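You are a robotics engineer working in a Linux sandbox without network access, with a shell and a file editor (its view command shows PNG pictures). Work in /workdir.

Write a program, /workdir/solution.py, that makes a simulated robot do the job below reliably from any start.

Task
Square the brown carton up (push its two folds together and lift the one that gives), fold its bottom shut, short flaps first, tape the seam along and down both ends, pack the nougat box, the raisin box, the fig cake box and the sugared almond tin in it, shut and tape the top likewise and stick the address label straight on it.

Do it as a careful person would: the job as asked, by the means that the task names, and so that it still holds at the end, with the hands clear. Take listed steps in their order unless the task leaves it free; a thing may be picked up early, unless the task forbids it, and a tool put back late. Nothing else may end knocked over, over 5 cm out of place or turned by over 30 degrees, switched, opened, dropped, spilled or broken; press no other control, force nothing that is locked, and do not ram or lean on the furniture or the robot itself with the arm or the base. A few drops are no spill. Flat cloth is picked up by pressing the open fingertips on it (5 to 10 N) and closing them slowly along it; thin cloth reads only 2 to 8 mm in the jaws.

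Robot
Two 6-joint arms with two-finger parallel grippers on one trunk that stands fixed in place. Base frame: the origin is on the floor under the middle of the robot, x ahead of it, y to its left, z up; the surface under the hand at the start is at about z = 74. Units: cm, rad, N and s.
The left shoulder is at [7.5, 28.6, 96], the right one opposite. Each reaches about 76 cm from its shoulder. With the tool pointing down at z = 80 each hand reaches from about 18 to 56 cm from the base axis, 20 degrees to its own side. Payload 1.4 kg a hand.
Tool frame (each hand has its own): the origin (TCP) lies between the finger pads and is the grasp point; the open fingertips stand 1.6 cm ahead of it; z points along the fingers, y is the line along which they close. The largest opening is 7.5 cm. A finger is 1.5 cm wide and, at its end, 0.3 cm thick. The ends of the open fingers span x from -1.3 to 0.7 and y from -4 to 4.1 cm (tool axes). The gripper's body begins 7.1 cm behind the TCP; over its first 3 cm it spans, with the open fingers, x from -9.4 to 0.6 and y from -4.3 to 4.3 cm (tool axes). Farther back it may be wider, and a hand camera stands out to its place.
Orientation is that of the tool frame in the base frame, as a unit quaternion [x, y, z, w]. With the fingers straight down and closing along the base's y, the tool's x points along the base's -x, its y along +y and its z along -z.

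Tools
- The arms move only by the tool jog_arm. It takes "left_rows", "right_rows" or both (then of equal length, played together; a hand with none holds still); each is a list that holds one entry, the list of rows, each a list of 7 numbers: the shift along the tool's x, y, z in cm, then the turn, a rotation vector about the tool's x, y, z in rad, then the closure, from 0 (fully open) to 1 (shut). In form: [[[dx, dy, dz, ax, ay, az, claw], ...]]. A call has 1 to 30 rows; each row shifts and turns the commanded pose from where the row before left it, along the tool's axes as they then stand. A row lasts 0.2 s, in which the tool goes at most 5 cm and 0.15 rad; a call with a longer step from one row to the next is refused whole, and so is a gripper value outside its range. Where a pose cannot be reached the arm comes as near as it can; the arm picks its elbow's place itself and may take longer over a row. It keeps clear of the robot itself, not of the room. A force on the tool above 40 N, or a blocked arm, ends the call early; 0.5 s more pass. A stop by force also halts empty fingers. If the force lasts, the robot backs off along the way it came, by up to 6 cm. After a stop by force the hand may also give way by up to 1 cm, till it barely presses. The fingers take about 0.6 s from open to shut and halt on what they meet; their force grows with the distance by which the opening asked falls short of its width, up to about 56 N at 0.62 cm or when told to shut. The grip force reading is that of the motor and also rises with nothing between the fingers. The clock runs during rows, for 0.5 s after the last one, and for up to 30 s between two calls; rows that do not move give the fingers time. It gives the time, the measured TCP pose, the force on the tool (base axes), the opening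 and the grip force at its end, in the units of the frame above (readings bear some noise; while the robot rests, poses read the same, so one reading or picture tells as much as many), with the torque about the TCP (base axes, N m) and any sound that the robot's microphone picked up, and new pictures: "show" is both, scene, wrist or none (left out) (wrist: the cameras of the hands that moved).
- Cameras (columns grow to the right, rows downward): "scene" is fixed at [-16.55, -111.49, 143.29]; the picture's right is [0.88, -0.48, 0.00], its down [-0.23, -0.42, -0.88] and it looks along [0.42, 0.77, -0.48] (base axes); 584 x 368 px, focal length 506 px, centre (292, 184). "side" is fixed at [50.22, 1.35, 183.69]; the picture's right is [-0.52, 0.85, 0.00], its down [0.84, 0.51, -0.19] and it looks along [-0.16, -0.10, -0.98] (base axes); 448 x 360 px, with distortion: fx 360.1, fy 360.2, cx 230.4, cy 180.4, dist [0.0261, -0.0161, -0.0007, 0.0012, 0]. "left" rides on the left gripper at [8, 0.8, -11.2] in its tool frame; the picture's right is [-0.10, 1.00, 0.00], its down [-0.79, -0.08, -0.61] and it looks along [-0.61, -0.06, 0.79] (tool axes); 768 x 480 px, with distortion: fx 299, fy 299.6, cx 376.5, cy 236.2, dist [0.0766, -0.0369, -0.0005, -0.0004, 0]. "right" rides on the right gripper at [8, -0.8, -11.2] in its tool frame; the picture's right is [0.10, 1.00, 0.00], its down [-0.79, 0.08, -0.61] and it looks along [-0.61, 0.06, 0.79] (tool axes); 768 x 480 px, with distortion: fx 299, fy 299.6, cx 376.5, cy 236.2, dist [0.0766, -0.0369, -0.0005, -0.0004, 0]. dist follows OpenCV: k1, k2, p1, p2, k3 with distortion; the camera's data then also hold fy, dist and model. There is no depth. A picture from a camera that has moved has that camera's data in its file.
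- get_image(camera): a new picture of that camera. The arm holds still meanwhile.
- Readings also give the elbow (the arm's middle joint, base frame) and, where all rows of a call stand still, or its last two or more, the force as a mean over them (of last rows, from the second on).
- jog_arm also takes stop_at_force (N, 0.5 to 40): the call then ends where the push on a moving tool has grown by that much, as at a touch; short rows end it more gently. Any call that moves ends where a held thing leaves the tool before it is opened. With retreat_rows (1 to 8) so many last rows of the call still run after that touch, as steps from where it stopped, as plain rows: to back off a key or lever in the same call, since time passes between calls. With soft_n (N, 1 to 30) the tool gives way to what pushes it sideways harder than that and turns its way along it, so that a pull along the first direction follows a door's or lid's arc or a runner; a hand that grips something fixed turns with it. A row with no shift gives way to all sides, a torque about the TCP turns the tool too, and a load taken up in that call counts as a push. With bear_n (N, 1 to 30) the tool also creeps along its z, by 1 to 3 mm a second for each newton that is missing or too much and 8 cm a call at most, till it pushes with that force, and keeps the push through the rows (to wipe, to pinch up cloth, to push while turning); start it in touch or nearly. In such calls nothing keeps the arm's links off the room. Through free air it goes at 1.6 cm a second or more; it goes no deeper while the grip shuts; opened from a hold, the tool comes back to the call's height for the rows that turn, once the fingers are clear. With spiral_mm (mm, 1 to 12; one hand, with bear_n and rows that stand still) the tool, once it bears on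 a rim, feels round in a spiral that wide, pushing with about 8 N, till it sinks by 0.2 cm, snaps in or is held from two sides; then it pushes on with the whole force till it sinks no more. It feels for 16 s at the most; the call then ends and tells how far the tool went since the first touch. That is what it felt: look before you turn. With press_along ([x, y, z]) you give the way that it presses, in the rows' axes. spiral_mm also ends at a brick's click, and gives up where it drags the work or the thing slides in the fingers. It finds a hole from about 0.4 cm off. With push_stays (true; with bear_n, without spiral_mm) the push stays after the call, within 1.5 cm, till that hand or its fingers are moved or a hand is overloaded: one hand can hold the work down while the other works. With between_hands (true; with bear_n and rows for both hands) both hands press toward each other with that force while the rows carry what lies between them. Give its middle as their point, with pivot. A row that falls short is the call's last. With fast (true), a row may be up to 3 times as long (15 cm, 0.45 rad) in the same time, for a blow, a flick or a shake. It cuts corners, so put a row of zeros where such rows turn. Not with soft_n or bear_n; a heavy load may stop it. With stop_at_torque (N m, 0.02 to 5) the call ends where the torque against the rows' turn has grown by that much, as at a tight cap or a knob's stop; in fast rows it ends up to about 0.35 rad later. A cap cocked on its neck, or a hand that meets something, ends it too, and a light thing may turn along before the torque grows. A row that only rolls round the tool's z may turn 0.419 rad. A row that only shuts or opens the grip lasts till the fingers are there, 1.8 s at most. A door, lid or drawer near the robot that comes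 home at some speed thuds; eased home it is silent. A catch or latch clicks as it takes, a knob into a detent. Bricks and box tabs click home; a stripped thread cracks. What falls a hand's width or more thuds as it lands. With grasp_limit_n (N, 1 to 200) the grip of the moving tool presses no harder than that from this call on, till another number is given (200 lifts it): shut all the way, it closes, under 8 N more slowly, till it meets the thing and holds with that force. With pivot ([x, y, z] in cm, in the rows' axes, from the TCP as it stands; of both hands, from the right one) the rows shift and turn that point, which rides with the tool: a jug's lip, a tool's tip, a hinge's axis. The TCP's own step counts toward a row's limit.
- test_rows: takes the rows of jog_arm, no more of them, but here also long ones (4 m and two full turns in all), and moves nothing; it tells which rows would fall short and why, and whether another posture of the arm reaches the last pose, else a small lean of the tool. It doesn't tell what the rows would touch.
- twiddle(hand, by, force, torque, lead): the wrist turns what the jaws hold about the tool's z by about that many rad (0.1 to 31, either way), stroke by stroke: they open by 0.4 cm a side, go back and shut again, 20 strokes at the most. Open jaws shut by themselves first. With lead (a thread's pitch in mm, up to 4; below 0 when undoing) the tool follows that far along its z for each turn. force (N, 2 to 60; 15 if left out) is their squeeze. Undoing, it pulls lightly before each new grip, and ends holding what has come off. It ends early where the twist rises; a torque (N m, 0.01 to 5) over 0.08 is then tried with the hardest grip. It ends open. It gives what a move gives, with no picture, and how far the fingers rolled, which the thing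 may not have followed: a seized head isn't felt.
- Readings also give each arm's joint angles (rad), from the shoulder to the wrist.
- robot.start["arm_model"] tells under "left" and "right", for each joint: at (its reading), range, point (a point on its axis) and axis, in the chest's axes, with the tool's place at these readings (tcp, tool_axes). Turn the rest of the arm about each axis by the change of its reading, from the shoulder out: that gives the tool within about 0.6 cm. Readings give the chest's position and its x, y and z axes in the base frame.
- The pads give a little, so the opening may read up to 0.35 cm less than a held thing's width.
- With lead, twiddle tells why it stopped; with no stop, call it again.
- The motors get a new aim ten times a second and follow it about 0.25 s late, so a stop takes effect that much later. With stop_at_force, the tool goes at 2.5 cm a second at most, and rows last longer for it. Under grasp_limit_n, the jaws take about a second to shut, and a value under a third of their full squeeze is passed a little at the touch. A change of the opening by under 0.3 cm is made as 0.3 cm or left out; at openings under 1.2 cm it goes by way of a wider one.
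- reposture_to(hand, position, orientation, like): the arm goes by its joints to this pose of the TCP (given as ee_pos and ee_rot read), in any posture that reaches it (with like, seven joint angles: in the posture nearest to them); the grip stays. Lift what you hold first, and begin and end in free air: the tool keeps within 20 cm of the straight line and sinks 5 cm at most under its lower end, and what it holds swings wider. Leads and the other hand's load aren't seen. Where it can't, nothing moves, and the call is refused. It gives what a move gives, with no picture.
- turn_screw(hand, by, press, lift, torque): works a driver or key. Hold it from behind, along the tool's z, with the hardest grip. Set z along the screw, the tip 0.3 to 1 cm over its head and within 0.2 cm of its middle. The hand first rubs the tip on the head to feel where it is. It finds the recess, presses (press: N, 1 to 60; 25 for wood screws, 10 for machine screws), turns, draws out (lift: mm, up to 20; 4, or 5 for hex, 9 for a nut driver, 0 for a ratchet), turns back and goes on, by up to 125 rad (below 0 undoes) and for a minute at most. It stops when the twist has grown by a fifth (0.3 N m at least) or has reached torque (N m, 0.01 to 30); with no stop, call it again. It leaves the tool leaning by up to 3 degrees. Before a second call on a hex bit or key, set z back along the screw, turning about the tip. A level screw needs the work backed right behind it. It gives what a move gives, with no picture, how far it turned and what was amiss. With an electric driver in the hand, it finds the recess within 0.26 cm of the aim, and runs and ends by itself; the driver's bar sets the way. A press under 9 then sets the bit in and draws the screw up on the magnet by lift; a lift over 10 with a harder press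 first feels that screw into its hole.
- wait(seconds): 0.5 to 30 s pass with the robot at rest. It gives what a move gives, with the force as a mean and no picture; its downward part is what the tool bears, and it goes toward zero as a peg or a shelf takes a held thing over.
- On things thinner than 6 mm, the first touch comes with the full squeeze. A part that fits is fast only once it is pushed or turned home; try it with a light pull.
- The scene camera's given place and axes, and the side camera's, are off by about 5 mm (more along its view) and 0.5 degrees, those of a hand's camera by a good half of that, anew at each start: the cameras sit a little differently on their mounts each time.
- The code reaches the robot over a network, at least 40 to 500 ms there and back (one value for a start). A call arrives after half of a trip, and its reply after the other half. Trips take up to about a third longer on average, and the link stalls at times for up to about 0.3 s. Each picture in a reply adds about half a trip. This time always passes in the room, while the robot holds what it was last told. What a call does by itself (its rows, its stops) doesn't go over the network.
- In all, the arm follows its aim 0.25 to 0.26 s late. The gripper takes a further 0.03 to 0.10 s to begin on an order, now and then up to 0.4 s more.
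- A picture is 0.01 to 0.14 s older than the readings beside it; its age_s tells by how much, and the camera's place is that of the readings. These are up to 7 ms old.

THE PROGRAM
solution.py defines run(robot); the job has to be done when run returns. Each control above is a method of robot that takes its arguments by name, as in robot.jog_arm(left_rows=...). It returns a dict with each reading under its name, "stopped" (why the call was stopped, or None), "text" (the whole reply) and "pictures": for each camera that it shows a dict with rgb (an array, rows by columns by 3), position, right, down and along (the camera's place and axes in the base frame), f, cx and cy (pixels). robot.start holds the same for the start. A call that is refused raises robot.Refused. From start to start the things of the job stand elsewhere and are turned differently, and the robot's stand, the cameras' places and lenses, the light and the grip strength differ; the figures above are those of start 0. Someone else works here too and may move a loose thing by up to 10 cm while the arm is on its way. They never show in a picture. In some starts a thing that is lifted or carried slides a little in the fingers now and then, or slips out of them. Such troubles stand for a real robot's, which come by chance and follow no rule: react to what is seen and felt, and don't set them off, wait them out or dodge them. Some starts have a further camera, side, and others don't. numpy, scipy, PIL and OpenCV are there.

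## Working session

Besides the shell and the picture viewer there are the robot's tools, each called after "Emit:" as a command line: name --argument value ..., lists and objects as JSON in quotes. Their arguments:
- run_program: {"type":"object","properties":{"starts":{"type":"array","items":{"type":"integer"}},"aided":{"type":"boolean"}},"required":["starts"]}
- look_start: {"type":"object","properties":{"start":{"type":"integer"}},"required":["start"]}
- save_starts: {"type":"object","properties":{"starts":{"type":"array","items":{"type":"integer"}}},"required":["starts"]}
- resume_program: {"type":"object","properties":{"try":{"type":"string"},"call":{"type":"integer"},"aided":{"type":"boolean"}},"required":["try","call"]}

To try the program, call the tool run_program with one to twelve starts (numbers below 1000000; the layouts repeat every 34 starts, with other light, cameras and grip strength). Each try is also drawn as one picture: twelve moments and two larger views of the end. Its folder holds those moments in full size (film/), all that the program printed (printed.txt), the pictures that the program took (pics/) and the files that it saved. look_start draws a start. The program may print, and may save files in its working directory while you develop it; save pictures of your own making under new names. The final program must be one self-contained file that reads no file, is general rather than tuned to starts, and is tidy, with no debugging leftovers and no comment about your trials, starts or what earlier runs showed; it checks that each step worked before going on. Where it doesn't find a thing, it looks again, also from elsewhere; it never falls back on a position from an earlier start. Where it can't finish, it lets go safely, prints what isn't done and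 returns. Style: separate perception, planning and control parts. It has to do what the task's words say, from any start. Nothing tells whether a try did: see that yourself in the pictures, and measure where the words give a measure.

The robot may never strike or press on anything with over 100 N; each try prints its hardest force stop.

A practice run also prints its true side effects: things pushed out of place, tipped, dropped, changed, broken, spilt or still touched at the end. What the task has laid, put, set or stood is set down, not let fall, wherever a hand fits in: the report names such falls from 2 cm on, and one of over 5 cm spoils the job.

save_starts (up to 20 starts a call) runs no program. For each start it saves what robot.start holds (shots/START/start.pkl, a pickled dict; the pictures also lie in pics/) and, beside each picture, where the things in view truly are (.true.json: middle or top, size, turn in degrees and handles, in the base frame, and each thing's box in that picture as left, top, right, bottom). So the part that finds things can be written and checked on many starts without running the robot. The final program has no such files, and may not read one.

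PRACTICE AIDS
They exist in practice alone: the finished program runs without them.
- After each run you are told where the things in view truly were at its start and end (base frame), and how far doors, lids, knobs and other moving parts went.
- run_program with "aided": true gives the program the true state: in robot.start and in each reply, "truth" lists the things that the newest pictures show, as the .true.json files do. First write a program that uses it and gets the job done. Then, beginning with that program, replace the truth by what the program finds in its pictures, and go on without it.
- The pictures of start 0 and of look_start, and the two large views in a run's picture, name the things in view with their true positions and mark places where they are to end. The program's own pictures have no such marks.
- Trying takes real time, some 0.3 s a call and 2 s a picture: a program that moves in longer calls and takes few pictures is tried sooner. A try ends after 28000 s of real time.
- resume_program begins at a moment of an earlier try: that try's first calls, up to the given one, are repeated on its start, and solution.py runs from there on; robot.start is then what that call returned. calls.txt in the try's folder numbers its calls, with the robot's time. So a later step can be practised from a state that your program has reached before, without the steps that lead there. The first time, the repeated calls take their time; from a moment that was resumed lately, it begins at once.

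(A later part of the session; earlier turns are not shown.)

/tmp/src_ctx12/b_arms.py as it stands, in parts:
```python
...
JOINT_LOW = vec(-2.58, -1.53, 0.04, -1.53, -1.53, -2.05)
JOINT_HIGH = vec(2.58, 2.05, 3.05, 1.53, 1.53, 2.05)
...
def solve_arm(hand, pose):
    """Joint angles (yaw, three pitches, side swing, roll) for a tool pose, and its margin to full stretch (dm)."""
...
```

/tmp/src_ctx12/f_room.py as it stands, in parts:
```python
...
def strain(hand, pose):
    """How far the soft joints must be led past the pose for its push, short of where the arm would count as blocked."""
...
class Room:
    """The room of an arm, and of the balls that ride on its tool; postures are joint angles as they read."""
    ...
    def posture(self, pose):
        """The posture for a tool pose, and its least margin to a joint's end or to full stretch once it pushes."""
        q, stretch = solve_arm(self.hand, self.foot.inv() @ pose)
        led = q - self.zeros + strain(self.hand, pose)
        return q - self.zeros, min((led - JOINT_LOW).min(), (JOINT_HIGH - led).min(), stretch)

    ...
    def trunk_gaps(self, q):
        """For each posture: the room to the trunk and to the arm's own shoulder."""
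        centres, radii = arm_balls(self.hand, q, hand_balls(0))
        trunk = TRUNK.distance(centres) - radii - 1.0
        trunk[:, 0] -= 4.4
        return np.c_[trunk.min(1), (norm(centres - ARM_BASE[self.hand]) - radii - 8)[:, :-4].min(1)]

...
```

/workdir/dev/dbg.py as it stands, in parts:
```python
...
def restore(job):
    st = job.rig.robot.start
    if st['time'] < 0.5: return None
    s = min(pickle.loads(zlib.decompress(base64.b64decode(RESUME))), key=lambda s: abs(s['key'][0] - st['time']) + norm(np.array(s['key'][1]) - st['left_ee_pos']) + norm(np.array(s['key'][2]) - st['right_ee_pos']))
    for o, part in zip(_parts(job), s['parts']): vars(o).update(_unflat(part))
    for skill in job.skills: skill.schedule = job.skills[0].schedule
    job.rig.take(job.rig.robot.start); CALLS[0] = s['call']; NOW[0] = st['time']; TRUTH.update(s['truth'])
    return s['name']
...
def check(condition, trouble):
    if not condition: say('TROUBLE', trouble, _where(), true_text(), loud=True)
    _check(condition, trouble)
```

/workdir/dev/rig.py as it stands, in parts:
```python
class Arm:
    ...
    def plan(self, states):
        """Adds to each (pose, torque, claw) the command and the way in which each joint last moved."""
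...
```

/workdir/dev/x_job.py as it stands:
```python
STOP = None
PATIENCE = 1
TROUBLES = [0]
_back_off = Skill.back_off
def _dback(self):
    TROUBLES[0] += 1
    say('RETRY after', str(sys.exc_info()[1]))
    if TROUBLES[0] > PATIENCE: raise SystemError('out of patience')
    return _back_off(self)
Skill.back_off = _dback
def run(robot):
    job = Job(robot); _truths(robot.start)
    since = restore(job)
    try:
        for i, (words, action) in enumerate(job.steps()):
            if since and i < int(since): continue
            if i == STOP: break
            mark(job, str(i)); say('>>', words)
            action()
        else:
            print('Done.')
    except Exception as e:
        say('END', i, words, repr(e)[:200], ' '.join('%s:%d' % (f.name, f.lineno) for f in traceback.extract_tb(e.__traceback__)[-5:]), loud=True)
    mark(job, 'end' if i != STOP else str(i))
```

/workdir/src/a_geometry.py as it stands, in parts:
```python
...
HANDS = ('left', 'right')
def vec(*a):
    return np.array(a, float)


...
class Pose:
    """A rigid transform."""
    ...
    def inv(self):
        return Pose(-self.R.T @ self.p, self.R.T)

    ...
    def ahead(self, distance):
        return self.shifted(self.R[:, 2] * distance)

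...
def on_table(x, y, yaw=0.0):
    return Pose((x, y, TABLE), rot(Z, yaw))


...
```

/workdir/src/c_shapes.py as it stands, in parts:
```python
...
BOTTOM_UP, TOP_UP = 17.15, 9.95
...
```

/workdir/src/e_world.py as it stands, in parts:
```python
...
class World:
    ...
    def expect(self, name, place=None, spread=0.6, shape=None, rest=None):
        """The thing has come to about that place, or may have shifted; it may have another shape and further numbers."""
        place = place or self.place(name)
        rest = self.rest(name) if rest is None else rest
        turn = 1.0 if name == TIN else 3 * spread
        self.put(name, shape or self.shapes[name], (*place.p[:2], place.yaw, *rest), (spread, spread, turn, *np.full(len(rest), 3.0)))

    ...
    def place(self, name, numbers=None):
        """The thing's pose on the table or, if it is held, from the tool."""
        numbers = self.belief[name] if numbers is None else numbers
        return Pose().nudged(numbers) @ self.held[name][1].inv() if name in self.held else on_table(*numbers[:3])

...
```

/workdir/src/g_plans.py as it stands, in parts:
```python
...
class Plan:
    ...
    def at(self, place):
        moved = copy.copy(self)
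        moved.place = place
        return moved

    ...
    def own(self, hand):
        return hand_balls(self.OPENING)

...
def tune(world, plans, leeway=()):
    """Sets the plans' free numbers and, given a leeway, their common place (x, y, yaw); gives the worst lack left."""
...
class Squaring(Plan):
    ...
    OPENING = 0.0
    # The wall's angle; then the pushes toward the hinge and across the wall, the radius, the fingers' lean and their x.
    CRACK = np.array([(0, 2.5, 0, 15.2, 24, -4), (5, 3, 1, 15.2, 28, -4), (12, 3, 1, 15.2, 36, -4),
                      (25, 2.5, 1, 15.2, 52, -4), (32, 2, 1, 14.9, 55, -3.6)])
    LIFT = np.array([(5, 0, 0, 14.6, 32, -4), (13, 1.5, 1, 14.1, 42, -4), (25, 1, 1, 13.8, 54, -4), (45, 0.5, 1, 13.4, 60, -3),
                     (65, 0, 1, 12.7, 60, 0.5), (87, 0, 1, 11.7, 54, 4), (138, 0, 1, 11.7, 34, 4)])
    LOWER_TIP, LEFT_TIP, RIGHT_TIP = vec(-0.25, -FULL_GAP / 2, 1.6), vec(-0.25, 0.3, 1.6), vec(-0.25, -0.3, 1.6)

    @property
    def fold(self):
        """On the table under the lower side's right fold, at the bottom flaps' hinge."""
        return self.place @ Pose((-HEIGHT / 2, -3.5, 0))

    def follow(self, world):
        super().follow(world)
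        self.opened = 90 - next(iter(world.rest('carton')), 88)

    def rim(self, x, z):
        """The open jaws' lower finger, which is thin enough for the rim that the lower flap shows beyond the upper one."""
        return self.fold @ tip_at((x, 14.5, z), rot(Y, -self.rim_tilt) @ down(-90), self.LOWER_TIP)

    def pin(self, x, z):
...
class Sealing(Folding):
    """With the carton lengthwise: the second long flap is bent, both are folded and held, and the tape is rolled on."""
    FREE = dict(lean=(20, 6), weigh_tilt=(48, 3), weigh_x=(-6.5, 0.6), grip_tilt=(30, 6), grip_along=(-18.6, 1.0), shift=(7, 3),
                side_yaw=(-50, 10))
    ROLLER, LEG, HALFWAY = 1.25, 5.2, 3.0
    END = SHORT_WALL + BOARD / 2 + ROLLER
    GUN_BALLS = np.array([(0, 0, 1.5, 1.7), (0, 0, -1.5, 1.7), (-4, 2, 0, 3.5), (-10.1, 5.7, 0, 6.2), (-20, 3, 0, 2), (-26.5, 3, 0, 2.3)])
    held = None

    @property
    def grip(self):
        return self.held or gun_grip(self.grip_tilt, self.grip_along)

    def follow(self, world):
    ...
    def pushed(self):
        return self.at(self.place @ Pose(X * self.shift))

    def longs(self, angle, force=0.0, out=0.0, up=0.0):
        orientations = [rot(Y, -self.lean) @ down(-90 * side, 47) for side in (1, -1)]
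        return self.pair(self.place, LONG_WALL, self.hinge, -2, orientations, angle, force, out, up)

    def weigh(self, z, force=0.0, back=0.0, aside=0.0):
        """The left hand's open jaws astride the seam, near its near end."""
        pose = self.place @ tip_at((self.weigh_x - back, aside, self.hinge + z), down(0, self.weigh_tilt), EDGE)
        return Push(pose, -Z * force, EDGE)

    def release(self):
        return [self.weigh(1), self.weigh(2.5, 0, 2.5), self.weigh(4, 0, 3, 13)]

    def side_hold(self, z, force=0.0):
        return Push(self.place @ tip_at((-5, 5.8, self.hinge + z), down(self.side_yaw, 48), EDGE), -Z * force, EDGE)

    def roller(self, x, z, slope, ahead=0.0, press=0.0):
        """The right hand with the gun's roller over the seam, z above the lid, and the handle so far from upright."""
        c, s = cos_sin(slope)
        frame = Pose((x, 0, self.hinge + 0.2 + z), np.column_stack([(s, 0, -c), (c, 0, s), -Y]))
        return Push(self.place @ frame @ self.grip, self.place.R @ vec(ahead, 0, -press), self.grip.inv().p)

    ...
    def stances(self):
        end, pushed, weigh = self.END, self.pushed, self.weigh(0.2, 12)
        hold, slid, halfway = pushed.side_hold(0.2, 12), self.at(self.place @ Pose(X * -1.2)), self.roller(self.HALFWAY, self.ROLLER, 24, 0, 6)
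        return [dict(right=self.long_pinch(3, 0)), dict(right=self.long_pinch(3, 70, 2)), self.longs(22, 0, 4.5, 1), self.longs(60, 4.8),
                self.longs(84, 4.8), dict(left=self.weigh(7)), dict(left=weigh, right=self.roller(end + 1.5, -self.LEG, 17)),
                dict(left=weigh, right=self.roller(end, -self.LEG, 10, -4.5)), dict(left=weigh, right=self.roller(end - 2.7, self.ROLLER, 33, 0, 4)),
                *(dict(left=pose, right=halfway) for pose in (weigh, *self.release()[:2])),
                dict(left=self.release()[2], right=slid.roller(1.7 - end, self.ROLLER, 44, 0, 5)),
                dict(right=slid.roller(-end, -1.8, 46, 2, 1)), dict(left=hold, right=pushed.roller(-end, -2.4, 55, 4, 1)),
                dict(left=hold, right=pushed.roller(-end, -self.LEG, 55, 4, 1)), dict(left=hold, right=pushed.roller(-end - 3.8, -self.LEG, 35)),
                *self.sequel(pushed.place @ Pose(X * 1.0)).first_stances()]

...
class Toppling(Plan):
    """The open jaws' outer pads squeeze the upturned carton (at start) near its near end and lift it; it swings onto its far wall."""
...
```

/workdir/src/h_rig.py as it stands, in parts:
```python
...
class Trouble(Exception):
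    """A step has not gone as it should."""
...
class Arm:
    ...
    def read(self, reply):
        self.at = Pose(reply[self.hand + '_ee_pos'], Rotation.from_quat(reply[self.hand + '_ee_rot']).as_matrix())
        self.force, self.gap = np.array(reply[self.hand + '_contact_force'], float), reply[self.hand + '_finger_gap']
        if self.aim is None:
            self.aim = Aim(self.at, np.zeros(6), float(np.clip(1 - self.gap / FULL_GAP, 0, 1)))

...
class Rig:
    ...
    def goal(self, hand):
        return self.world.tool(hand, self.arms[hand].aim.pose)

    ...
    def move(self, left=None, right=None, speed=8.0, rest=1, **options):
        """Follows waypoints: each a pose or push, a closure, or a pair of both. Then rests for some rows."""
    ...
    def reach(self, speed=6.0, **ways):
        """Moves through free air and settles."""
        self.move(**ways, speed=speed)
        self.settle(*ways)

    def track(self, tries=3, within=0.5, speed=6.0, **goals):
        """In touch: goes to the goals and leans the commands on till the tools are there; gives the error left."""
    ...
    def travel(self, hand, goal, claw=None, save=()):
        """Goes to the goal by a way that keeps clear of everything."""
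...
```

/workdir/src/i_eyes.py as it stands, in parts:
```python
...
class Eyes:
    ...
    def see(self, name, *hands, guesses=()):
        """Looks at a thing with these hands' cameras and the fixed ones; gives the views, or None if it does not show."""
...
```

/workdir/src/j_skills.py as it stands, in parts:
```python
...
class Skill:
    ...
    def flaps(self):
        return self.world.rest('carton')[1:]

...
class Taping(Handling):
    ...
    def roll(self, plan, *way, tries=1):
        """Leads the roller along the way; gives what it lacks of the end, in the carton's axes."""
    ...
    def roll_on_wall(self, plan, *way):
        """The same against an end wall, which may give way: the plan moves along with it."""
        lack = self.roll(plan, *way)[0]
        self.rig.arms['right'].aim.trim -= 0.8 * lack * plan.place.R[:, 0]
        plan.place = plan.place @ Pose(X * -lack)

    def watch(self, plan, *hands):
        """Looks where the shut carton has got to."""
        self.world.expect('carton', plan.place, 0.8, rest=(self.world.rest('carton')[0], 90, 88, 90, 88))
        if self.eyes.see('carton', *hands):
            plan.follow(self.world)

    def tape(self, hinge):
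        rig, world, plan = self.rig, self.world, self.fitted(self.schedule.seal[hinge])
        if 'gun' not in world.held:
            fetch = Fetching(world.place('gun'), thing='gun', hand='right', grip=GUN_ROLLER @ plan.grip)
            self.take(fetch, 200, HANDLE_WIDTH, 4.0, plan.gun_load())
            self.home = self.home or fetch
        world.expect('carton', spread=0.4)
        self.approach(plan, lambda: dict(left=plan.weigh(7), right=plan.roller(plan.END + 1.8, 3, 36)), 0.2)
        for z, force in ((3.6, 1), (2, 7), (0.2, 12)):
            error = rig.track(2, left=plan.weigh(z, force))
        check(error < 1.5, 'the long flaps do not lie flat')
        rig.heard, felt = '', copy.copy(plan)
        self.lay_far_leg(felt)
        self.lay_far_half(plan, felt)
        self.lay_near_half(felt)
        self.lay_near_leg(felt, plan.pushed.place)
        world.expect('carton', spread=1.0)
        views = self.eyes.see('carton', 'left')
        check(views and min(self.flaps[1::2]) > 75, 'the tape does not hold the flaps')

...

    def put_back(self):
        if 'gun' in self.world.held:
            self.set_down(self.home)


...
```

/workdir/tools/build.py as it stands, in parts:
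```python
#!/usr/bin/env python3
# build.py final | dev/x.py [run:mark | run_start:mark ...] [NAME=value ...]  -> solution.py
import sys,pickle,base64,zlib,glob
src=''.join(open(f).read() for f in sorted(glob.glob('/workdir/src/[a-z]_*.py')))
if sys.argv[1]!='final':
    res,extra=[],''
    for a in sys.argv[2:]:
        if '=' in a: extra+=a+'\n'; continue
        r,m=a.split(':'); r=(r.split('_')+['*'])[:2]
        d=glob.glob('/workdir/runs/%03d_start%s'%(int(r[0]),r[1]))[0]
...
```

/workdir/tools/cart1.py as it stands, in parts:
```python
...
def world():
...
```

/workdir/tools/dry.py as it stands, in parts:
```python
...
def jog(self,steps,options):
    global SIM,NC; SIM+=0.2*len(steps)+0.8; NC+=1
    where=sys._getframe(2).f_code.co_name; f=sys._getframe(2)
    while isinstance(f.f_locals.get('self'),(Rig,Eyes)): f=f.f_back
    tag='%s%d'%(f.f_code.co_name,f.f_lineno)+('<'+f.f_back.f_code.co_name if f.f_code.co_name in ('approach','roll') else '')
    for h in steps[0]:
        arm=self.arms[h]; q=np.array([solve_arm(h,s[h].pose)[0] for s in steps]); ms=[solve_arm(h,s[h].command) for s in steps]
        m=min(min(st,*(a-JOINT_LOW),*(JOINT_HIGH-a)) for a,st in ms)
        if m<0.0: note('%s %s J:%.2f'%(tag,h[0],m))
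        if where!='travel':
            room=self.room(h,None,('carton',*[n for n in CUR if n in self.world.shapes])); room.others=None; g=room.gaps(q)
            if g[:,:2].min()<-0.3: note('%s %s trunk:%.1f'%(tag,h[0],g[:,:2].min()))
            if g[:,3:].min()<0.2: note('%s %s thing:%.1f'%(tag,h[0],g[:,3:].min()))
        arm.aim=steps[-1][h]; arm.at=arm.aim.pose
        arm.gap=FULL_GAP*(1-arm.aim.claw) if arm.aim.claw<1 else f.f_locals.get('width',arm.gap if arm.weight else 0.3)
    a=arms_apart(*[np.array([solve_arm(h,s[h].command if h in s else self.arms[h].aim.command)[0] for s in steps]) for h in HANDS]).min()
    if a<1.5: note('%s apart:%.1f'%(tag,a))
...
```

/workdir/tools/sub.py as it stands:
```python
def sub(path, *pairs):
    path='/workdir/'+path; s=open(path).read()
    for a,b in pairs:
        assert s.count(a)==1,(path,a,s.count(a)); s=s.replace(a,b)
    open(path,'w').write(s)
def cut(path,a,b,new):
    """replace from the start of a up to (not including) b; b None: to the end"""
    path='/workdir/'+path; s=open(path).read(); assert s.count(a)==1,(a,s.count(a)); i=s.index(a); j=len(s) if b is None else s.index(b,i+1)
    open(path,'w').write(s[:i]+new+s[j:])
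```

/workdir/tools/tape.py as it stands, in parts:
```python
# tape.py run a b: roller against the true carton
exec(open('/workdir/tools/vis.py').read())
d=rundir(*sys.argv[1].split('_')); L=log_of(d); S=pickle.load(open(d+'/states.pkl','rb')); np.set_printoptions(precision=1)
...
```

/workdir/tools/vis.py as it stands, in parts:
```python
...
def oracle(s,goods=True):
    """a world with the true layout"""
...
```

```bash
cd /workdir && cat > /tmp/t1.py <<'E'
__name__='x'
exec(open('/workdir/tools/plan1.py').read())
W=oracle(8)
for hinge in (TOP_UP,BOTTOM_UP):
  for gt,ga in ((30,-18.6),(40,-18.6),(20,-17.5),(30,-17.5)):
    print(hinge,gt,ga)
    for x in (46,48,50):
        p=Sealing(on_table(x,-12,0),hinge=hinge,sequel=Labelling); p.grip_tilt,p.grip_along=gt,ga
        R=Room(W,'right',p.own('right'),[]); e=p.END
        def m(pose):
            q,mg=R.posture(pose); q2,st=solve_arm('right',pose); ql=q2+strain('right',pose); a=np.r_[st,q2-JOINT_LOW,JOINT_HIGH-q2]
            return '%5.2f(%d) T%.0f'%(mg,a.argmin(),R.trunk_gaps(ql[None]).min())
        print('  ',x,'far',*[m(p.roller(e,-5.2,s,-4.5)) for s in (10,13)],'near',*[m(p.roller(-e,-1.6,s,2,1)) for s in (38,42,46)])
E
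python3 /tmp/t1.py; sed -n '/def posture/,/def /p' src/f_room.py
```

```text
9.95 30 -18.6
   46 far  0.19(0) T21  0.35(0) T22 near  0.23(9) T5  0.15(9) T4  0.07(9) T2
   48 far -0.00(0) T18  0.15(0) T21 near  0.29(9) T7  0.21(9) T5  0.12(9) T4
   50 far -0.20(0) T18 -0.04(0) T18 near  0.35(6) T9  0.26(9) T7  0.18(9) T6
9.95 40 -18.6
   46 far  0.15(0) T22  0.32(0) T23 near  0.27(6) T5  0.19(9) T3  0.11(9) T1
   48 far -0.04(0) T19  0.13(0) T21 near  0.29(6) T7  0.23(9) T5  0.15(9) T3
   50 far -0.23(0) T19 -0.06(0) T19 near  0.31(6) T8  0.28(9) T6  0.19(9) T5
9.95 20 -17.5
   46 far  0.22(0) T21  0.29(11) T22 near  0.21(9) T7  0.14(9) T5  0.06(9) T4
   48 far  0.02(0) T18  0.16(0) T20 near  0.28(9) T9  0.20(9) T7  0.13(9) T6
   50 far -0.17(0) T17 -0.04(0) T17 near  0.35(6) T10  0.28(9) T9  0.20(9) T8
9.95 30 -17.5
   46 far  0.20(0) T21  0.35(0) T22 near  0.23(9) T5  0.15(9) T4  0.07(9) T2
   48 far  0.00(0) T18  0.16(0) T21 near  0.28(9) T7  0.20(9) T6  0.12(9) T4
   50 far -0.19(0) T18 -0.04(0) T18 near  0.35(6) T9  0.27(9) T8  0.18(9) T6
17.15 30 -18.6
   46 far -0.10(0) T20  0.10(0) T22 near  0.32(6) T9  0.32(6) T7  0.31(6) T6
   48 far -0.24(0) T20 -0.08(0) T20 near  0.34(6) T11  0.34(6) T9  0.33(6) T7
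   50 far -0.42(0) T20 -0.27(0) T20 near  0.35(6) T12  0.35(6) T10  0.35(6) T9
17.15 40 -18.6
   46 far -0.16(0) T20  0.01(0) T22 near  0.27(6) T9  0.26(6) T8  0.25(6) T6
   48 far -0.31(0) T20 -0.14(0) T20 near  0.29(6) T11  0.29(6) T9  0.28(6) T7
   50 far -0.49(0) T20 -0.32(0) T20 near  0.31(6) T12  0.31(6) T10  0.31(6) T9
17.15 20 -17.5
   46 far  0.04(0) T20  0.17(0) T22 near  0.33(6) T9  0.33(6) T8  0.28(9) T6
   48 far -0.15(0) T19 -0.02(0) T19 near  0.35(6) T11  0.35(6) T9  0.33(9) T8
   50 far -0.35(0) T19 -0.21(0) T19 near  0.36(6) T13  0.36(6) T11  0.36(6) T10
17.15 30 -17.5
   46 far -0.08(0) T20  0.12(0) T22 near  0.33(6) T9  0.32(6) T7  0.32(6) T6
   48 far -0.21(0) T20 -0.06(0) T20 near  0.34(6) T11  0.34(6) T9  0.34(6) T7
   50 far -0.40(0) T19 -0.25(0) T19 near  0.36(6) T12  0.35(6) T11  0.36(6) T9
    def posture(self, pose):
        """The posture for a tool pose, and its least margin to a joint's end or to full stretch once it pushes."""
        q, stretch = solve_arm(self.hand, self.foot.inv() @ pose)
        led = q - self.zeros + strain(self.hand, pose)
        return q - self.zeros, min((led - JOINT_LOW).min(), (JOINT_HIGH - led).min(), stretch)

    def balls(self, q):
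```

```bash
cd /workdir && cat > /tmp/e.py <<'E'
exec(open('/workdir/tools/sub.py').read())
cut('src/j_skills.py',"        for z, force in ((3.6, 1), (2, 7), (0.2, 12)):","    def put_back(self):",'''        for z, force in ((3.6, 1), (2, 7), (0.2, plan.WEIGHT)):
            error = rig.track(2, left=plan.weigh(z, force))
        check(error < 1.5, 'the long flaps do not lie flat')
        felt = copy.copy(plan)
        self.lay_far_leg(felt)
        self.lay_far_half(plan, felt)
        self.lay_near_half(felt)
        self.push_on(felt, plan.pushed.place)
        self.lay_near_leg(felt)
        world.expect('carton', spread=1.0)
        views = self.eyes.see('carton', 'left')
        check(views and min(self.flaps[1::2]) > 75, 'the tape does not hold the flaps')

    def lay_leg(self, plan, side, stops, forces):
        """Rolls along the far (1) or near (-1) wall by the stops (z, slope), ever harder till the tape is heard running."""
        wall, off = side * plan.END, side * (plan.END + 1.0)
        for force in forces:
            self.roll(plan, (off, *stops[0]), tries=3)
            self.rig.heard = ''
            for stop in (stops[0], *stops):
                self.roll_on_wall(plan, (wall, *stop, -side * force))
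            if 'rip' in self.rig.heard:
                return
            self.roll(plan, (off + side * 0.5, *stops[-1]))
        raise Trouble('the tape does not take on an end wall')

    def lay_far_leg(self, plan):
        end, r = plan.END, plan.ROLLER
        self.roll(plan, (end + 1.8, 1, 28), (end + 1.8, 1 - plan.LEG, 18))
        self.lay_leg(plan, 1, plan.FAR_LEG, (4, 6, 8))
        self.roll(plan, (end + 0.3, 0.3, 28), tries=2)
        self.watch(plan, *HANDS)
        self.roll(plan, (end - 0.2 * r, r, 32), (end - r - 0.8, r + 0.5, 33), tries=2)

    def lay_seam(self, plan, *stops):
        for x, slope, press in stops:
            lack = self.roll(plan, (x, plan.ROLLER, slope, 0, press))
            check(abs(lack[1]) < 2.2 and lack[2] < 1.8, 'the roller has left the seam')
        check('rip' in self.rig.heard and 'snap' not in self.rig.heard, 'the tape does not run')
        self.rig.heard = ''

    def lay_far_half(self, held, plan):
        """Rolls up to the left hand, which then lets go and looks where the carton is."""
        edge, stop = plan.END - plan.ROLLER, (plan.place.inv() @ held.place).p[0] + held.HALFWAY
        self.rig.heard = ''
        self.lay_seam(plan, (edge - 1.3, 32, 4), ((edge + stop) / 2 - 0.5, 28, 6), (stop, 24, 6))
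        self.rig.move(left=held.release())
        self.watch(plan, *HANDS)

    def lay_near_half(self, plan):
        end, r = plan.END, plan.ROLLER
        self.lay_seam(plan, (-2, 32, 6), (-6.7, 39, 6), (r + 0.8 - end, 42, 5))
        self.roll(plan, (r + 0.6 - end, r + 0.6, 42), tries=3)
        self.roll(plan, (-end - 0.5, r, 42), (-end - 0.6, -0.8, 43))
        self.roll(plan, (-end - 0.5, -1.6, 43), tries=3)

    def push_on(self, plan, goal):
        """Pushes the carton on with the roller, to where the gun has room at the near wall."""
        start, distance = plan.place, (plan.place.inv() @ goal.p)[0]
        for share in np.linspace(0, 1, 6):
            plan.place = start @ Pose(X * distance * share)
            self.roll(plan, (-plan.END, -1.7 - 0.5 * share, 44 + 11 * share, plan.drag))
        self.world.expect('carton', plan.place)

    def lay_near_leg(self, plan):
        """Rolls down the near wall while the left hand holds the carton, and tips the blade against it."""
        rig, end, leg = self.rig, plan.END, plan.LEG
        rig.travel('left', plan.side_hold(4), 1)
        self.watch(plan, 'left')
        rig.reach(left=plan.side_hold(2.5))
        rig.move(left=plan.side_hold(0.2, plan.WEIGHT), speed=4)
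        check('snap' not in rig.heard, 'the tape has parted')
        self.lay_leg(plan, -1, [(-2, 55), (-3.6, 55), (-leg, 55)], (6, 8.5, 11))
        for slope in (44, 37, 30):
            if 'snap' not in rig.heard:
                self.roll(plan, (-end, -leg, slope, 4))
        self.roll(plan, (-end - 3.8, -leg, 35), (-end - 3.8, 2, 35))
        self.world.expect('carton', plan.place)
        rig.move(left=[plan.side_hold(1), plan.side_hold(3).ahead(-10)])

''')
sub('src/g_plans.py',("    ROLLER, LEG, HALFWAY = 1.25, 5.2, 3.0\n","    ROLLER, LEG, HALFWAY, WEIGHT = 1.25, 5.2, 3.0, 15.0\n    FAR_LEG = [(-LEG, 10), (-3.2, 13), (-1.2, 20)]\n"),
("    def longs(self, angle,",'''    @property
    def drag(self):
        """What it takes to slide the carton, which is packed once its top is up."""
        return 2.8 if self.hinge == TOP_UP else 0.6

    def longs(self, angle,'''),
("self.weigh(0.2, 12)\n","self.weigh(0.2, self.WEIGHT)\n"),
("pushed.side_hold(0.2, 12), self.at(self.place @ Pose(X * -1.2))","pushed.side_hold(0.2, self.WEIGHT), self.at(self.place @ Pose(X * -0.4))"),
("self.roller(end + 1.5, -self.LEG, 17)","self.roller(end + 1.0, *self.FAR_LEG[0])"),
("self.roller(end, -self.LEG, 10, -4.5)","self.roller(end, *self.FAR_LEG[0], -4.5)"),
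("slid.roller(1.7 - end, self.ROLLER, 44, 0, 5)","slid.roller(2 - end, self.ROLLER, 42, 0, 5)"),
("slid.roller(-end, -1.8, 46, 2, 1)","slid.roller(-end - 0.5, -1.6, 43)"),
("pushed.roller(-end, -2.4, 55, 4, 1)","pushed.roller(-end - 1, -2, 55)"),("pushed.roller(-end, -self.LEG, 55, 4, 1)","pushed.roller(-end, -self.LEG, 55, 6)"))
E
python3 /tmp/e.py; python3 tools/plan1.py "[8,3,12]" Bbv; sed -n '/^def restore/,/^def /p;/^def mark/,/^def /p' dev/*.py | head -50; ls dev
```

```text
 8 |B 44 -12  -2 w0.2  lean=20 weigh_tilt=48 weigh_x=-6 grip_tilt=29 grip_along=-18 shift=8 side_yaw=-50 |b 47 -12  -3 w1.6 13rJ2 lean=20 weigh_tilt=48 weigh_x=-7 grip_tilt=32 grip_along=-19 shift=10 side_yaw=-50 7s
 3 |B 43 -11   1 w0.4  lean=20 weigh_tilt=47 weigh_x=-6 grip_tilt=29 grip_along=-18 shift=8 side_yaw=-50 |b 45  -6   4 w2.1 1rT2,13rJ2,14rJ2,thing:2 lean=20 weigh_tilt=48 weigh_x=-6 grip_tilt=25 grip_along=-17 shift=6 side_yaw=-50 8s
12 |B 44 -12  -2 w0.2  lean=20 weigh_tilt=48 weigh_x=-6 grip_tilt=29 grip_along=-18 shift=8 side_yaw=-50 |b 47 -11  -2 w1.9 13rJ2 lean=20 weigh_tilt=48 weigh_x=-6 grip_tilt=30 grip_along=-18 shift=9 side_yaw=-50 6s
def mark(job, name):
    STATES[name] = dict(call=CALLS[0], name=name, parts=[_flat(o)[2] for o in _parts(job)], truth=dict(TRUTH),
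                        key=(NOW[0], job.rig.arms['left'].at.p, job.rig.arms['right'].at.p))
    pickle.dump(STATES, open('states.pkl', 'wb')); pickle.dump(LOG, open('log.pkl', 'wb'))
    say('== mark', name, 'sim %.0f real %.0f' % (next((r['time'] for r in LOG[::-1] if 'time' in r), 0), time.time() - T0))
def restore(job):
def restore(job):
    st = job.rig.robot.start
    if st['time'] < 0.5: return None
    s = min(pickle.loads(zlib.decompress(base64.b64decode(RESUME))), key=lambda s: abs(s['key'][0] - st['time']) + norm(np.array(s['key'][1]) - st['left_ee_pos']) + norm(np.array(s['key'][2]) - st['right_ee_pos']))
    for o, part in zip(_parts(job), s['parts']): vars(o).update(_unflat(part))
    for skill in job.skills: skill.schedule = job.skills[0].schedule
    job.rig.take(job.rig.robot.start); CALLS[0] = s['call']; NOW[0] = st['time']; TRUTH.update(s['truth'])
    return s['name']
_find, _update = World.find, World.update
def _dfind(self, views, name, *a, **k):
def mark(rig, name, **extra):
    STATES[name] = dict(call=CALLS[0], arms={h: _flat(vars(rig.arms[h])) for h in HANDS}, truth=dict(TRUTH), **_flat(extra))
    pickle.dump(STATES, open('states.pkl', 'wb'))
    print('== mark', name, 'call', CALLS[0])
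def restore(rig):
def restore(rig):
    if not RESUME: return None
    s = pickle.loads(zlib.decompress(base64.b64decode(RESUME)))
    s = _unflat(s)
    for h in HANDS: vars(rig.arms[h]).update(s['arms'][h])
    CALLS[0] = s['call']
    for v in TRUTH.values(): v['call'] = s['call']
    for k, v in s['truth'].items(): TRUTH.setdefault(k, v)
    return s
def run(robot):
base.py
dbg.py
debug.py
exp.py
exp2.py
exp3.py
exp_cal.py
exp_chain.py
exp_square.py
exp_v1.py
plan.py
rig.py
steps.py
steps_aided_v1.py
x_drag.py
x_job.py
```

```bash
cd /workdir && sed -i "s/global SIM,NC; SIM+=0.2\*len(steps)+0.8; NC+=1/global SIM,NC; SIM+=0.2*len(steps)+0.8; NC+=1; self.heard+='rip'/" tools/dry.py && python3 - <<'E'
exec(open('/workdir/tools/sub.py').read())
sub('dev/x_job.py',("    since = restore(job)\n","    since = restore(job)\n    if since and REPLAN:\n        S = job.taping.schedule\n        for hinge, x, sequel in ((BOTTOM_UP, 45, Toppling.starting), (TOP_UP, 47, Labelling))[int(since) > 8:]:\n            S.seal[hinge] = Sealing(on_table(x, -12, 0), hinge=hinge, sequel=sequel); tune(job.world, [S.seal[hinge]], vec(5, 6, 10))\n"),("STOP = None\n","STOP = None\nREPLAN = 0\n"))
E
cp -r src /tmp/src_dry; sed 's#/workdir/tools/vis.py#/tmp/vis_dry.py#' tools/dry.py > /tmp/dry.py; sed 's#/workdir/src/#/tmp/src_dry/#' tools/vis.py > /tmp/vis_dry.py
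(nice python3 /tmp/dry.py "list(range(16,34))+list(range(16))" > /tmp/dry1.txt 2>&1 &) ; python3 tools/build.py dev/x_job.py 104:16 STOP=None PATIENCE=3 REPLAN=1
```

```text
resume 104_start42 504
2740 lines
```

Emit:
resume_program --try "runs/104_start42" --call 504 --aided true

```text
start 42: the program ran to its end; ended at 1406 s after 240 calls; force stops 0; side effects: none; picture: runs/105_start42/film.png
truly, at the start (base frame, cm): brown carton middle [44.7, -4.5, 74.2], turned -90.0 degrees; nougat box middle [39.6, 37.1, 75.2], turned -98.0 degrees; brown carton inside top [40.5, -4.5, 81.8], turned -90.0 degrees; raisin box middle [32.9, 23.4, 75.8], turned 22.0 degrees; fig cake box middle [29.1, 12.1, 75.5], turned 95.0 degrees; sugared almond tin middle [50.3, 34.2, 76.9], turned -42.0 degrees; address label middle [55.2, 23.0, 81.5], turned -90.0 degrees; brown carton front bottom flap middle [36.1, -4.5, 74.2], turned to 0.0 degrees (shut 90.0, open 0.0); brown carton left bottom flap middle [36.5, -1.0, 74.8], turned to 0.0 degrees (shut 90.0, open 0.0); brown carton back bottom flap middle [36.1, -19.5, 75.1], turned to 0.0 degrees (shut 90.0, open 0.0); brown carton left wall middle [44.7, -1.0, 74.8], turned to 2.0 degrees (shut 90.0, open 0.0); brown carton right bottom flap middle [36.5, -23.0, 74.4], turned to -0.0 degrees (shut 90.0, open 0.0); brown carton back wall middle [44.7, -19.5, 75.1], turned to 178.0 degrees (shut 90.0, open 0.0); brown carton right wall middle [44.7, -23.0, 74.4], turned to 2.0 degrees (shut 90.0, open 0.0); label feeder middle [57.8, 23.0, 77.7], turned -90.0 degrees; brown carton left top flap middle [52.9, -1.0, 74.8], turned to 0.0 degrees (shut 90.0, open 0.0)
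truly, at the end (base frame, cm): brown carton middle [47.1, -3.5, 79.0], turned -2.0 degrees; nougat box middle [42.7, -14.5, 75.9], turned 178.0 degrees; sugared almond tin middle [52.9, -14.5, 77.6], turned 47.0 degrees; address label middle [55.2, 23.0, 81.5], turned -90.0 degrees; brown carton left top flap middle [39.5, -11.0, 83.7], turned to 85.9 degrees (shut 90.0, open 0.0); brown carton back top flap middle [46.8, -16.6, 86.8], turned to 38.0 degrees (shut 90.0, open 0.0); brown carton left wall middle [35.7, -10.9, 79.0], turned to 89.5 degrees (shut 90.0, open 0.0); brown carton back wall middle [46.7, -18.9, 79.0], turned to 90.5 degrees (shut 90.0, open 0.0); brown carton front top flap middle [47.0, -5.7, 86.9], turned to 35.2 degrees (shut 90.0, open 0.0); brown carton back bottom flap middle [46.9, -15.1, 74.2], turned to 90.0 degrees (shut 90.0, open 0.0); brown carton right top flap middle [54.3, -11.5, 83.7], turned to 86.3 degrees (shut 90.0, open 0.0); brown carton right bottom flap middle [54.3, -11.5, 74.5], turned to 89.7 degrees (shut 90.0, open 0.0); brown carton right wall middle [58.1, -11.6, 79.0], turned to 89.5 degrees (shut 90.0, open 0.0); red tape gun middle [46.6, -44.0, 76.9], turned 9.0 degrees; label feeder middle [57.8, 23.0, 77.7], turned -90.0 degrees
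truly, parts that move: brown carton front bottom flap turns from 90 (shut) to 0 (open) degrees: 0 at the start, 0 to 90 on the way, 90 at the end; brown carton left bottom flap turns from 90 (shut) to 0 (open) degrees: 0 at the start, 0 to 90 on the way, 89.7 at the end; brown carton back bottom flap turns from 90 (shut) to 0 (open) degrees: 0 at the start, 0 to 90.3 on the way, 90 at the end; brown carton left wall turns from 90 (shut) to 0 (open) degrees: 2 at the start, 2 to 89.5 on the way, 89.5 at the end; brown carton right bottom flap turns from 90 (shut) to 0 (open) degrees: -0 at the start, -0 to 90 on the way, 89.7 at the end; brown carton back wall turns from 90 (shut) to 0 (open) degrees: 178 at the start, 90.5 to 178 on the way, 90.5 at the end; brown carton right wall turns from 90 (shut) to 0 (open) degrees: 2 at the start, 2 to 89.5 on the way, 89.5 at the end; brown carton left top flap turns from 90 (shut) to 0 (open) degrees: 0 at the start, -1.2 to 108.9 on the way, 85.9 at the end
#689 !! right row 3 (row 3: the arm would meet the robot's body; short by 0.6 cm and 0.0 rad) leave_long:2256 turn_and_bend:2280 insist:2006
#689 TROUBLE a hand fell short of its goal leave_long:2256 turn_and_bend:2280 insist:2006 TRUE [46.9 -11.2 79 ] yaw 178 sh 0 up[86 38 86 35] low[90 90 90 90]
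#692 !! right row 1 (row 1: the arm would meet the robot's body; short by 0.9 cm and 0.0 rad) back_off:2035 insist:2010 run:2732
#692 TROUBLE a hand fell short of its goal back_off:2035 insist:2010 run:2732 TRUE [46.9 -11.2 79 ] yaw 178 sh 0 up[86 38 86 35] low[90 90 90 90]
#705 !! right row 2 (row 2: the arm would meet the robot's body; short by 1.2 cm and 0.0 rad) take_long:2238 turn_and_bend:2278 insist:2006
#705 TROUBLE a hand fell short of its goal take_long:2238 turn_and_bend:2278 insist:2006 TRUE [46.9 -11.2 79 ] yaw 178 sh 0 up[86 38 86 35] low[90 90 90 90]
#724 TROUBLE a long flap is not between the fingers take_long:2240 turn_and_bend:2278 insist:2006 TRUE [46.9 -11.2 79 ] yaw 178 sh 0 up[86 38 86 35] low[90 90 90 90]
#744 TROUBLE a long flap is not between the fingers take_long:2240 turn_and_bend:2278 insist:2006 TRUE [46.9 -11.2 79 ] yaw 178 sh 0 up[86 38 86 35] low[90 90 90 90]
#744 END 22 bend the other long top flap in Trouble('a long flap is not between the fingers') insist:2006 turn_and_bend:2278 take_long:2240 check:2706 check:1667
```

```bash
cd /workdir; cut -c1-200 runs/105_start42/trace.txt | head -90; cat /tmp/dry1.txt
```

```text
#504 == mark 16 sim 0 real 460
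#504 >> pack the raisin box
#508 see raisin box lss [32.7 23.4 22.1] -> [32.4 23.6 22 ] 26 0.91 TRUE [32.9 23.4 75.8] y22.0 t0 0s
#521 see carton lss [39.9 -2.9 54.9 0.6 -2 -0.6 3.4 -0.1] -> [40 -2.5 54.7 1.1 -3.3 -1.3 2.7 0.4] 103 0.80 TRUE [40.4 -2.1 79 ] yaw -125 sh 1 up[0 -0 -1 -1] low[nan 90 90 nan] raisin box [0.1 0 -0.1 -
#532 == mark 17 sim 1018 real 526
#532 >> pack the sugared almond tin
#537 see sugared almond tin lss [50.1 34.2 0 ] -> [50 34.3 0 ] 14 0.69 TRUE [50.3 34.2 76.9] y-42.0 t0 0s
#552 see carton lss [40 -2.5 54.7 1.1 -3.3 -1.3 2.7 0.4] -> [39.9 -2.4 55.2 0.5 -3.2 -1.5 2.9 1.1] 100 0.82 TRUE [40.3 -2 79 ] yaw -125 sh 1 up[0 -0 -1 -1] low[nan 90 90 90] sugared almond tin [0.2 0.
#564 == mark 18 sim 1081 real 590
#564 >> crease one short top flap
#569 see carton rss [39.9 -2.4 55.2 0.5 -3.2 -1.5 2.9 1.1] -> [40.1 -2.6 55.7 0.1 -2.8 -1 3.3 0.4] 93 0.79 TRUE [40.5 -2.3 79 ] yaw -124 sh 1 up[0 -0 -1 -1] low[90 90 nan 90] 0s
#586 see carton lss [42.6 -3 64.4 0.1 -2.8 -1 3.3 0.4] -> [42.1 -3.2 63.2 1.9 -2.2 0.3 1 0.9] 95 0.83 TRUE [42.4 -2.9 79 ] yaw -116 sh 1 up[0 -0 -1 1] low[90 90 nan 90] 0s
#596 == mark 19 sim 1145 real 664
#596 >> crease the other short top flap
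#600 see carton lss [42.1 -3.2 63.2 1.9 -2.2 0.3 28 0.9] -> [42.2 -3.1 62.1 0.9 -0.7 1.8 26.2 1.4] 81 0.79 TRUE [42.5 -2.9 79 ] yaw -118 sh 1 up[26 -0 -1 1] low[nan 90 90 90] 0s
#610 == mark 20 sim 1172 real 699
#610 >> fold the short top flaps
#616 see carton lrss [42.2 -3.1 62.1 0.9 28 1.8 26.2 1.4] -> [42.1 -2.9 60.5 0.9 25.3 1.6 25.4 1.7] 151 0.83 TRUE [42.2 -2.8 79 ] yaw -120 sh 1 up[26 -0 26 1] low[90 90 90 90] 0s
#637 see carton lrss [42.1 -2.9 60.5 0.9 74 1.6 74 1.7] -> [41.3 -1.7 65.9 1.1 74.5 -1.5 62.4 1.8] 159 0.81 TRUE [41.4 -1.4 79 ] yaw -114 sh 1 up[63 -0 65 -1] low[90 nan 90 nan] 0s
#637 == mark 21 sim 1210 real 750
#637 >> bend one long top flap in
#642 see carton rss [41.3 -1.7 65.9 1.1 74.5 -1.5 62.4 1.8] -> [41.3 -1.6 66 1.1 74.2 -2 62.4 1.6] 110 0.82 TRUE [41.4 -1.4 79 ] yaw -114 sh 1 up[63 -0 65 -1] low[90 90 90 90] 0s
#667 see carton rss [42.6 -3 64.4 1.1 88 39 88 1.6] -> [42.7 -3.2 62.6 0.9 88.5 35.7 85.5 0.2] 101 0.80 TRUE [42.9 -2.9 79 ] yaw -118 sh 1 up[86 -1 84 36] low[90 90 90 90] 0s
#667 == mark 22 sim 1268 real 847
#667 >> bend the other long top flap in
#672 see carton rss [42.7 -3.2 62.6 0.9 88.5 35.7 85.5 0.2] -> [42.7 -3.2 62.7 0.6 87.7 36.8 85.3 -0.5] 113 0.84 TRUE [42.9 -2.9 79 ] yaw -118 sh 1 up[86 -1 84 36] low[90 90 90 90] 0s
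#689 !! right row 3 (row 3: the arm would meet the robot's body; short by 0.6 cm and 0.0 rad) leave_long:2256 turn_and_bend:2280 insist:2006
#689 TROUBLE a hand fell short of its goal leave_long:2256 turn_and_bend:2280 insist:2006 TRUE [46.9 -11.2 79 ] yaw 178 sh 0 up[86 38 86 35] low[90 90 90 90]
#689 RETRY after None
#692 !! right row 1 (row 1: the arm would meet the robot's body; short by 0.9 cm and 0.0 rad) back_off:2035 insist:2010 run:2732
#692 TROUBLE a hand fell short of its goal back_off:2035 insist:2010 run:2732 TRUE [46.9 -11.2 79 ] yaw 178 sh 0 up[86 38 86 35] low[90 90 90 90]
#698 see carton lrss [46.6 -11.1 -1 0.6 87.7 36.8 85.3 -0.5] -> [46.6 -11.5 -2 -0.1 87.2 37.4 84.5 -1.8] 145 0.76 TRUE [46.9 -11.2 79 ] yaw 178 sh 0 up[86 38 86 35] low[90 90 nan nan] 0s
#702 see carton rss [46.6 -11.5 -2 -0.1 87.2 37.4 84.5 -1.8] -> [46.6 -11.5 -2.1 -0.1 89.4 37.2 84.2 -3.2] 108 0.70 TRUE [46.9 -11.2 79 ] yaw 178 sh 0 up[86 38 86 35] low[90 90 90 90] 0s
#705 !! right row 2 (row 2: the arm would meet the robot's body; short by 1.2 cm and 0.0 rad) take_long:2238 turn_and_bend:2278 insist:2006
#705 TROUBLE a hand fell short of its goal take_long:2238 turn_and_bend:2278 insist:2006 TRUE [46.9 -11.2 79 ] yaw 178 sh 0 up[86 38 86 35] low[90 90 90 90]
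#705 RETRY after None
#714 see carton lrss [46.6 -11.5 -2.1 -0.1 89.4 37.2 84.2 -3.2] -> [46.6 -11.5 -2.1 -0 88.8 37.5 83.9 -4.1] 144 0.76 TRUE [46.9 -11.2 79 ] yaw 178 sh 0 up[86 38 86 35] low[90 90 nan nan] 0s
#718 see carton rss [46.6 -11.5 -2.1 -0 88.8 37.5 83.9 -4.1] -> [46.6 -11.5 -2.2 -0.1 88.3 37.3 84.6 -5 ] 109 0.71 TRUE [46.9 -11.2 79 ] yaw 178 sh 0 up[86 38 86 35] low[90 90 90 90] 0s
#724 TROUBLE a long flap is not between the fingers take_long:2240 turn_and_bend:2278 insist:2006 TRUE [46.9 -11.2 79 ] yaw 178 sh 0 up[86 38 86 35] low[90 90 90 90]
#724 RETRY after None
#733 see carton lrss [46.6 -11.5 -2.2 -0.1 88.3 37.3 84.6 -5 ] -> [46.6 -11.5 -2 -0 87.8 37.2 83.8 -4.8] 144 0.76 TRUE [46.9 -11.2 79 ] yaw 178 sh 0 up[86 38 86 35] low[90 90 nan nan] 0s
#737 see carton rss [46.6 -11.5 -2 -0 87.8 37.2 83.8 -4.8] -> [46.6 -11.5 -2.1 -0 87.1 37.2 84.3 -5.3] 110 0.71 TRUE [46.9 -11.2 79 ] yaw 178 sh 0 up[86 38 86 35] low[90 90 90 90] 0s
#744 TROUBLE a long flap is not between the fingers take_long:2240 turn_and_bend:2278 insist:2006 TRUE [46.9 -11.2 79 ] yaw 178 sh 0 up[86 38 86 35] low[90 90 90 90]
#744 END 22 bend the other long top flap in Trouble('a long flap is not between the fingers') insist:2006 turn_and_bend:2278 take_long:2240 check:2706 check:1667
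#744 == mark end sim 1406 real 996
16 sim 1189 calls 489 pics 206 cpu 49 fig(34,30) nou(42,22) rai(28,18) sug(48,31)!3 slidelr1.0 bring nou(44,20) bring | lower327 l thing:0.1; leave_long272 r trunk:-0.4
17 sim 64 calls 28 pics 6 cpu 10 fig(36,30) rai(47,30) | take nou lack:7; TROUBLE clear the work area: the left hand cannot reach its place (clear363 park355 take_goods345 take311 approach70)
18 sim 1175 calls 480 pics 203 cpu 45 fig(41,32) rai(42,22) nou(52,30) sug(46,37)!4 slidelr1.0 bring fig(40,32)!2 | lower324 l thing:-0.6; lower327 l thing:-1.5; take318 l thing:0.2; leave_long272 r trunk:-0.5
19 sim 1174 calls 481 pics 203 cpu 54 fig(34,30) nou(44,24) rai(30,18) sug(29,8)!3 slidelr1.0 bring bring | 
20 sim 1168 calls 479 pics 201 cpu 53 fig(28,36) rai(41,40) sug(26,46) slidel1.0 bring fig(34,30) bring | approach75<roll_up r trunk:-0.5; leave_long272 r trunk:-1.5
21 sim 1118 calls 455 pics 197 cpu 43 sug(30,43) nou(46,42) slidelr1.0 bring bring | leave_long272 r trunk:-0.6
22 sim 1112 calls 453 pics 195 cpu 46 fig(32,50) sug(46,32) slidel1.0 bring bring | leave_long272 r trunk:-0.6
23 sim 1118 calls 467 pics 199 cpu 49 fig(34,30) nou(47,30)!3 rai(29,19)!2 sug(40,32)!4 slidelr1.0 bring fig(48,30) bring | lower324 l thing:-1.4; lower327 l thing:-2.2; take gun lack:4; take318 r J:-0.01; take318 l thing:-0.4; TROUBLE put the tape gun back: the right hand cannot reach its place (put_back499 set_down334)
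24 sim 358 calls 139 pics 68 cpu 24 fig(41,32) sug(48,36)!4 slidelr1.0 | take318 l thing:-0.6; lower324 l thing:-0.0; lower327 l thing:-0.5; take gun lack:26; TROUBLE tape the bottom: the right hand cannot reach its place (tape413 take311 approach70)
25 sim 1123 calls 464 pics 200 cpu 33 fig(34,22) nou(42,36) sug(32,44) slidelr1.0 bring bring | leave_long272 r trunk:-0.5
26 sim 1093 calls 444 pics 194 cpu 36 sug(30,49) slidelr1.0 bring bring | leave_long272 r trunk:-0.8
27 sim 403 calls 162 pics 74 cpu 24 fig(36,30) nou(40,19) rai(50,28) sug(34,12)!3 slidelr1.0 | lower324 l thing:-0.2; lower327 l thing:-1.0; take gun lack:19; TROUBLE tape the bottom: the right hand cannot reach its place (tape413 take311 approach70)
28 sim 425 calls 165 pics 74 cpu 25 fig(41,30) nou(52,31) rai(42,20)!4 sug(46,37)!3 slidelr1.0 | take gun lack:15; TROUBLE tape the bottom: the right hand cannot reach its place (tape413 take311 approach70)
29 sim 1093 calls 445 pics 194 cpu 43 fig(34,31) slidelr1.0 bring bring | leave_long272 r trunk:-0.7
30 sim 521 calls 216 pics 95 cpu 19 fig(35,30) nou(44,25) rai(35,16)!2 sug(42,36)!2 slidelr1.0 | lower327 l thing:0.0; take gun lack:4; take318 r J:-0.02; TROUBLE put the tape gun back: the right hand cannot reach its place (put_back499 set_down334)
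31 sim 1128 calls 464 pics 200 cpu 36 fig(38,30) nou(47,36) sug(34,18) slidelr1.0 bring bring | leave_long272 r trunk:-0.5
32 sim 1191 calls 480 pics 201 cpu 38 sug(40,42) fig(48,42) nou(52,28)!4 rai(40,25) slidel1.0 bring bring | take nou lack:5; take313 l thing:-0.2; take314 l thing:-0.2; take318 l thing:-0.0; lower324 l thing:-0.5; lower327 l thing:-0.5; leave_long272 r trunk:-0.5
33 sim 1173 calls 480 pics 203 cpu 44 fig(34,22) sug(46,25) nou(34,48) slidelr1.0 bring fig(32,16) bring | take nou lack:5; take313 l thing:-0.2; take314 l thing:-0.2; leave_long272 r trunk:-0.5
0 sim 1140 calls 466 pics 200 cpu 41 fig(30,31) sug(41,38) slidelr1.0 bring rai(34,30) bring | leave_long272 r trunk:-0.8
1 sim 1125 calls 462 pics 200 cpu 38 fig(32,34) nou(34,46) slidelr1.0 bring rai(34,30) bring | leave_long272 r trunk:-0.5
2 sim 1212 calls 500 pics 209 cpu 44 fig(34,30) nou(42,22) rai(29,20)!2 sug(44,31)!2 slidelr1.0 bring nou(50,24) fig(47,19) bring | leave_long272 r trunk:-0.5
3 sim 1211 calls 501 pics 214 cpu 45 fig(30,26) sug(42,31) nou(29,16) slidelr0.8 slidelr1.0 bring nou(48,38) fig(29,26) bring | take nou lack:3; take312 l thing:-0.1; take313 l thing:0.1; take314 l thing:0.1; leave_long272 r trunk:-1.5
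4 sim 1108 calls 452 pics 197 cpu 40 fig(44,24) sug(44,44) slidelr1.0 bring bring | leave_long272 r trunk:-0.5
5 sim 1127 calls 465 pics 198 cpu 41 fig(29,38) rai(34,26) sug(32,14) slidel1.0 bring bring | leave_long272 r trunk:-0.6
6 sim 1128 calls 467 pics 200 cpu 46 fig(30,34) sug(41,38) slidelr1.0 bring nou(44,25) bring | take318 l thing:-0.7
7 sim 414 calls 164 pics 74 cpu 28 fig(40,37)!3 nou(41,37)!5 rai(41,37)!5 sug(38,30)!4 slidelr1.0 | lower324 l thing:-3.0; lower327 l thing:-4.5; lower329 l thing:-0.8; set_down337 l thing:-2.1; take sug lack:12; take312 l J:-0.25; take313 l J:-0.31; take314 l J:-0.31; take318 l J:-0.34; roll_up182 l J:-0.14; roll_up184 l J:-0.14; take gun lack:14; TROUBLE tape the bottom: the right hand cannot reach its place (tape413 take311 approach70)
8 sim 1094 calls 443 pics 192 cpu 43 fig(30,46) slidel1.0 bring bring | leave_long272 r trunk:-0.6
```

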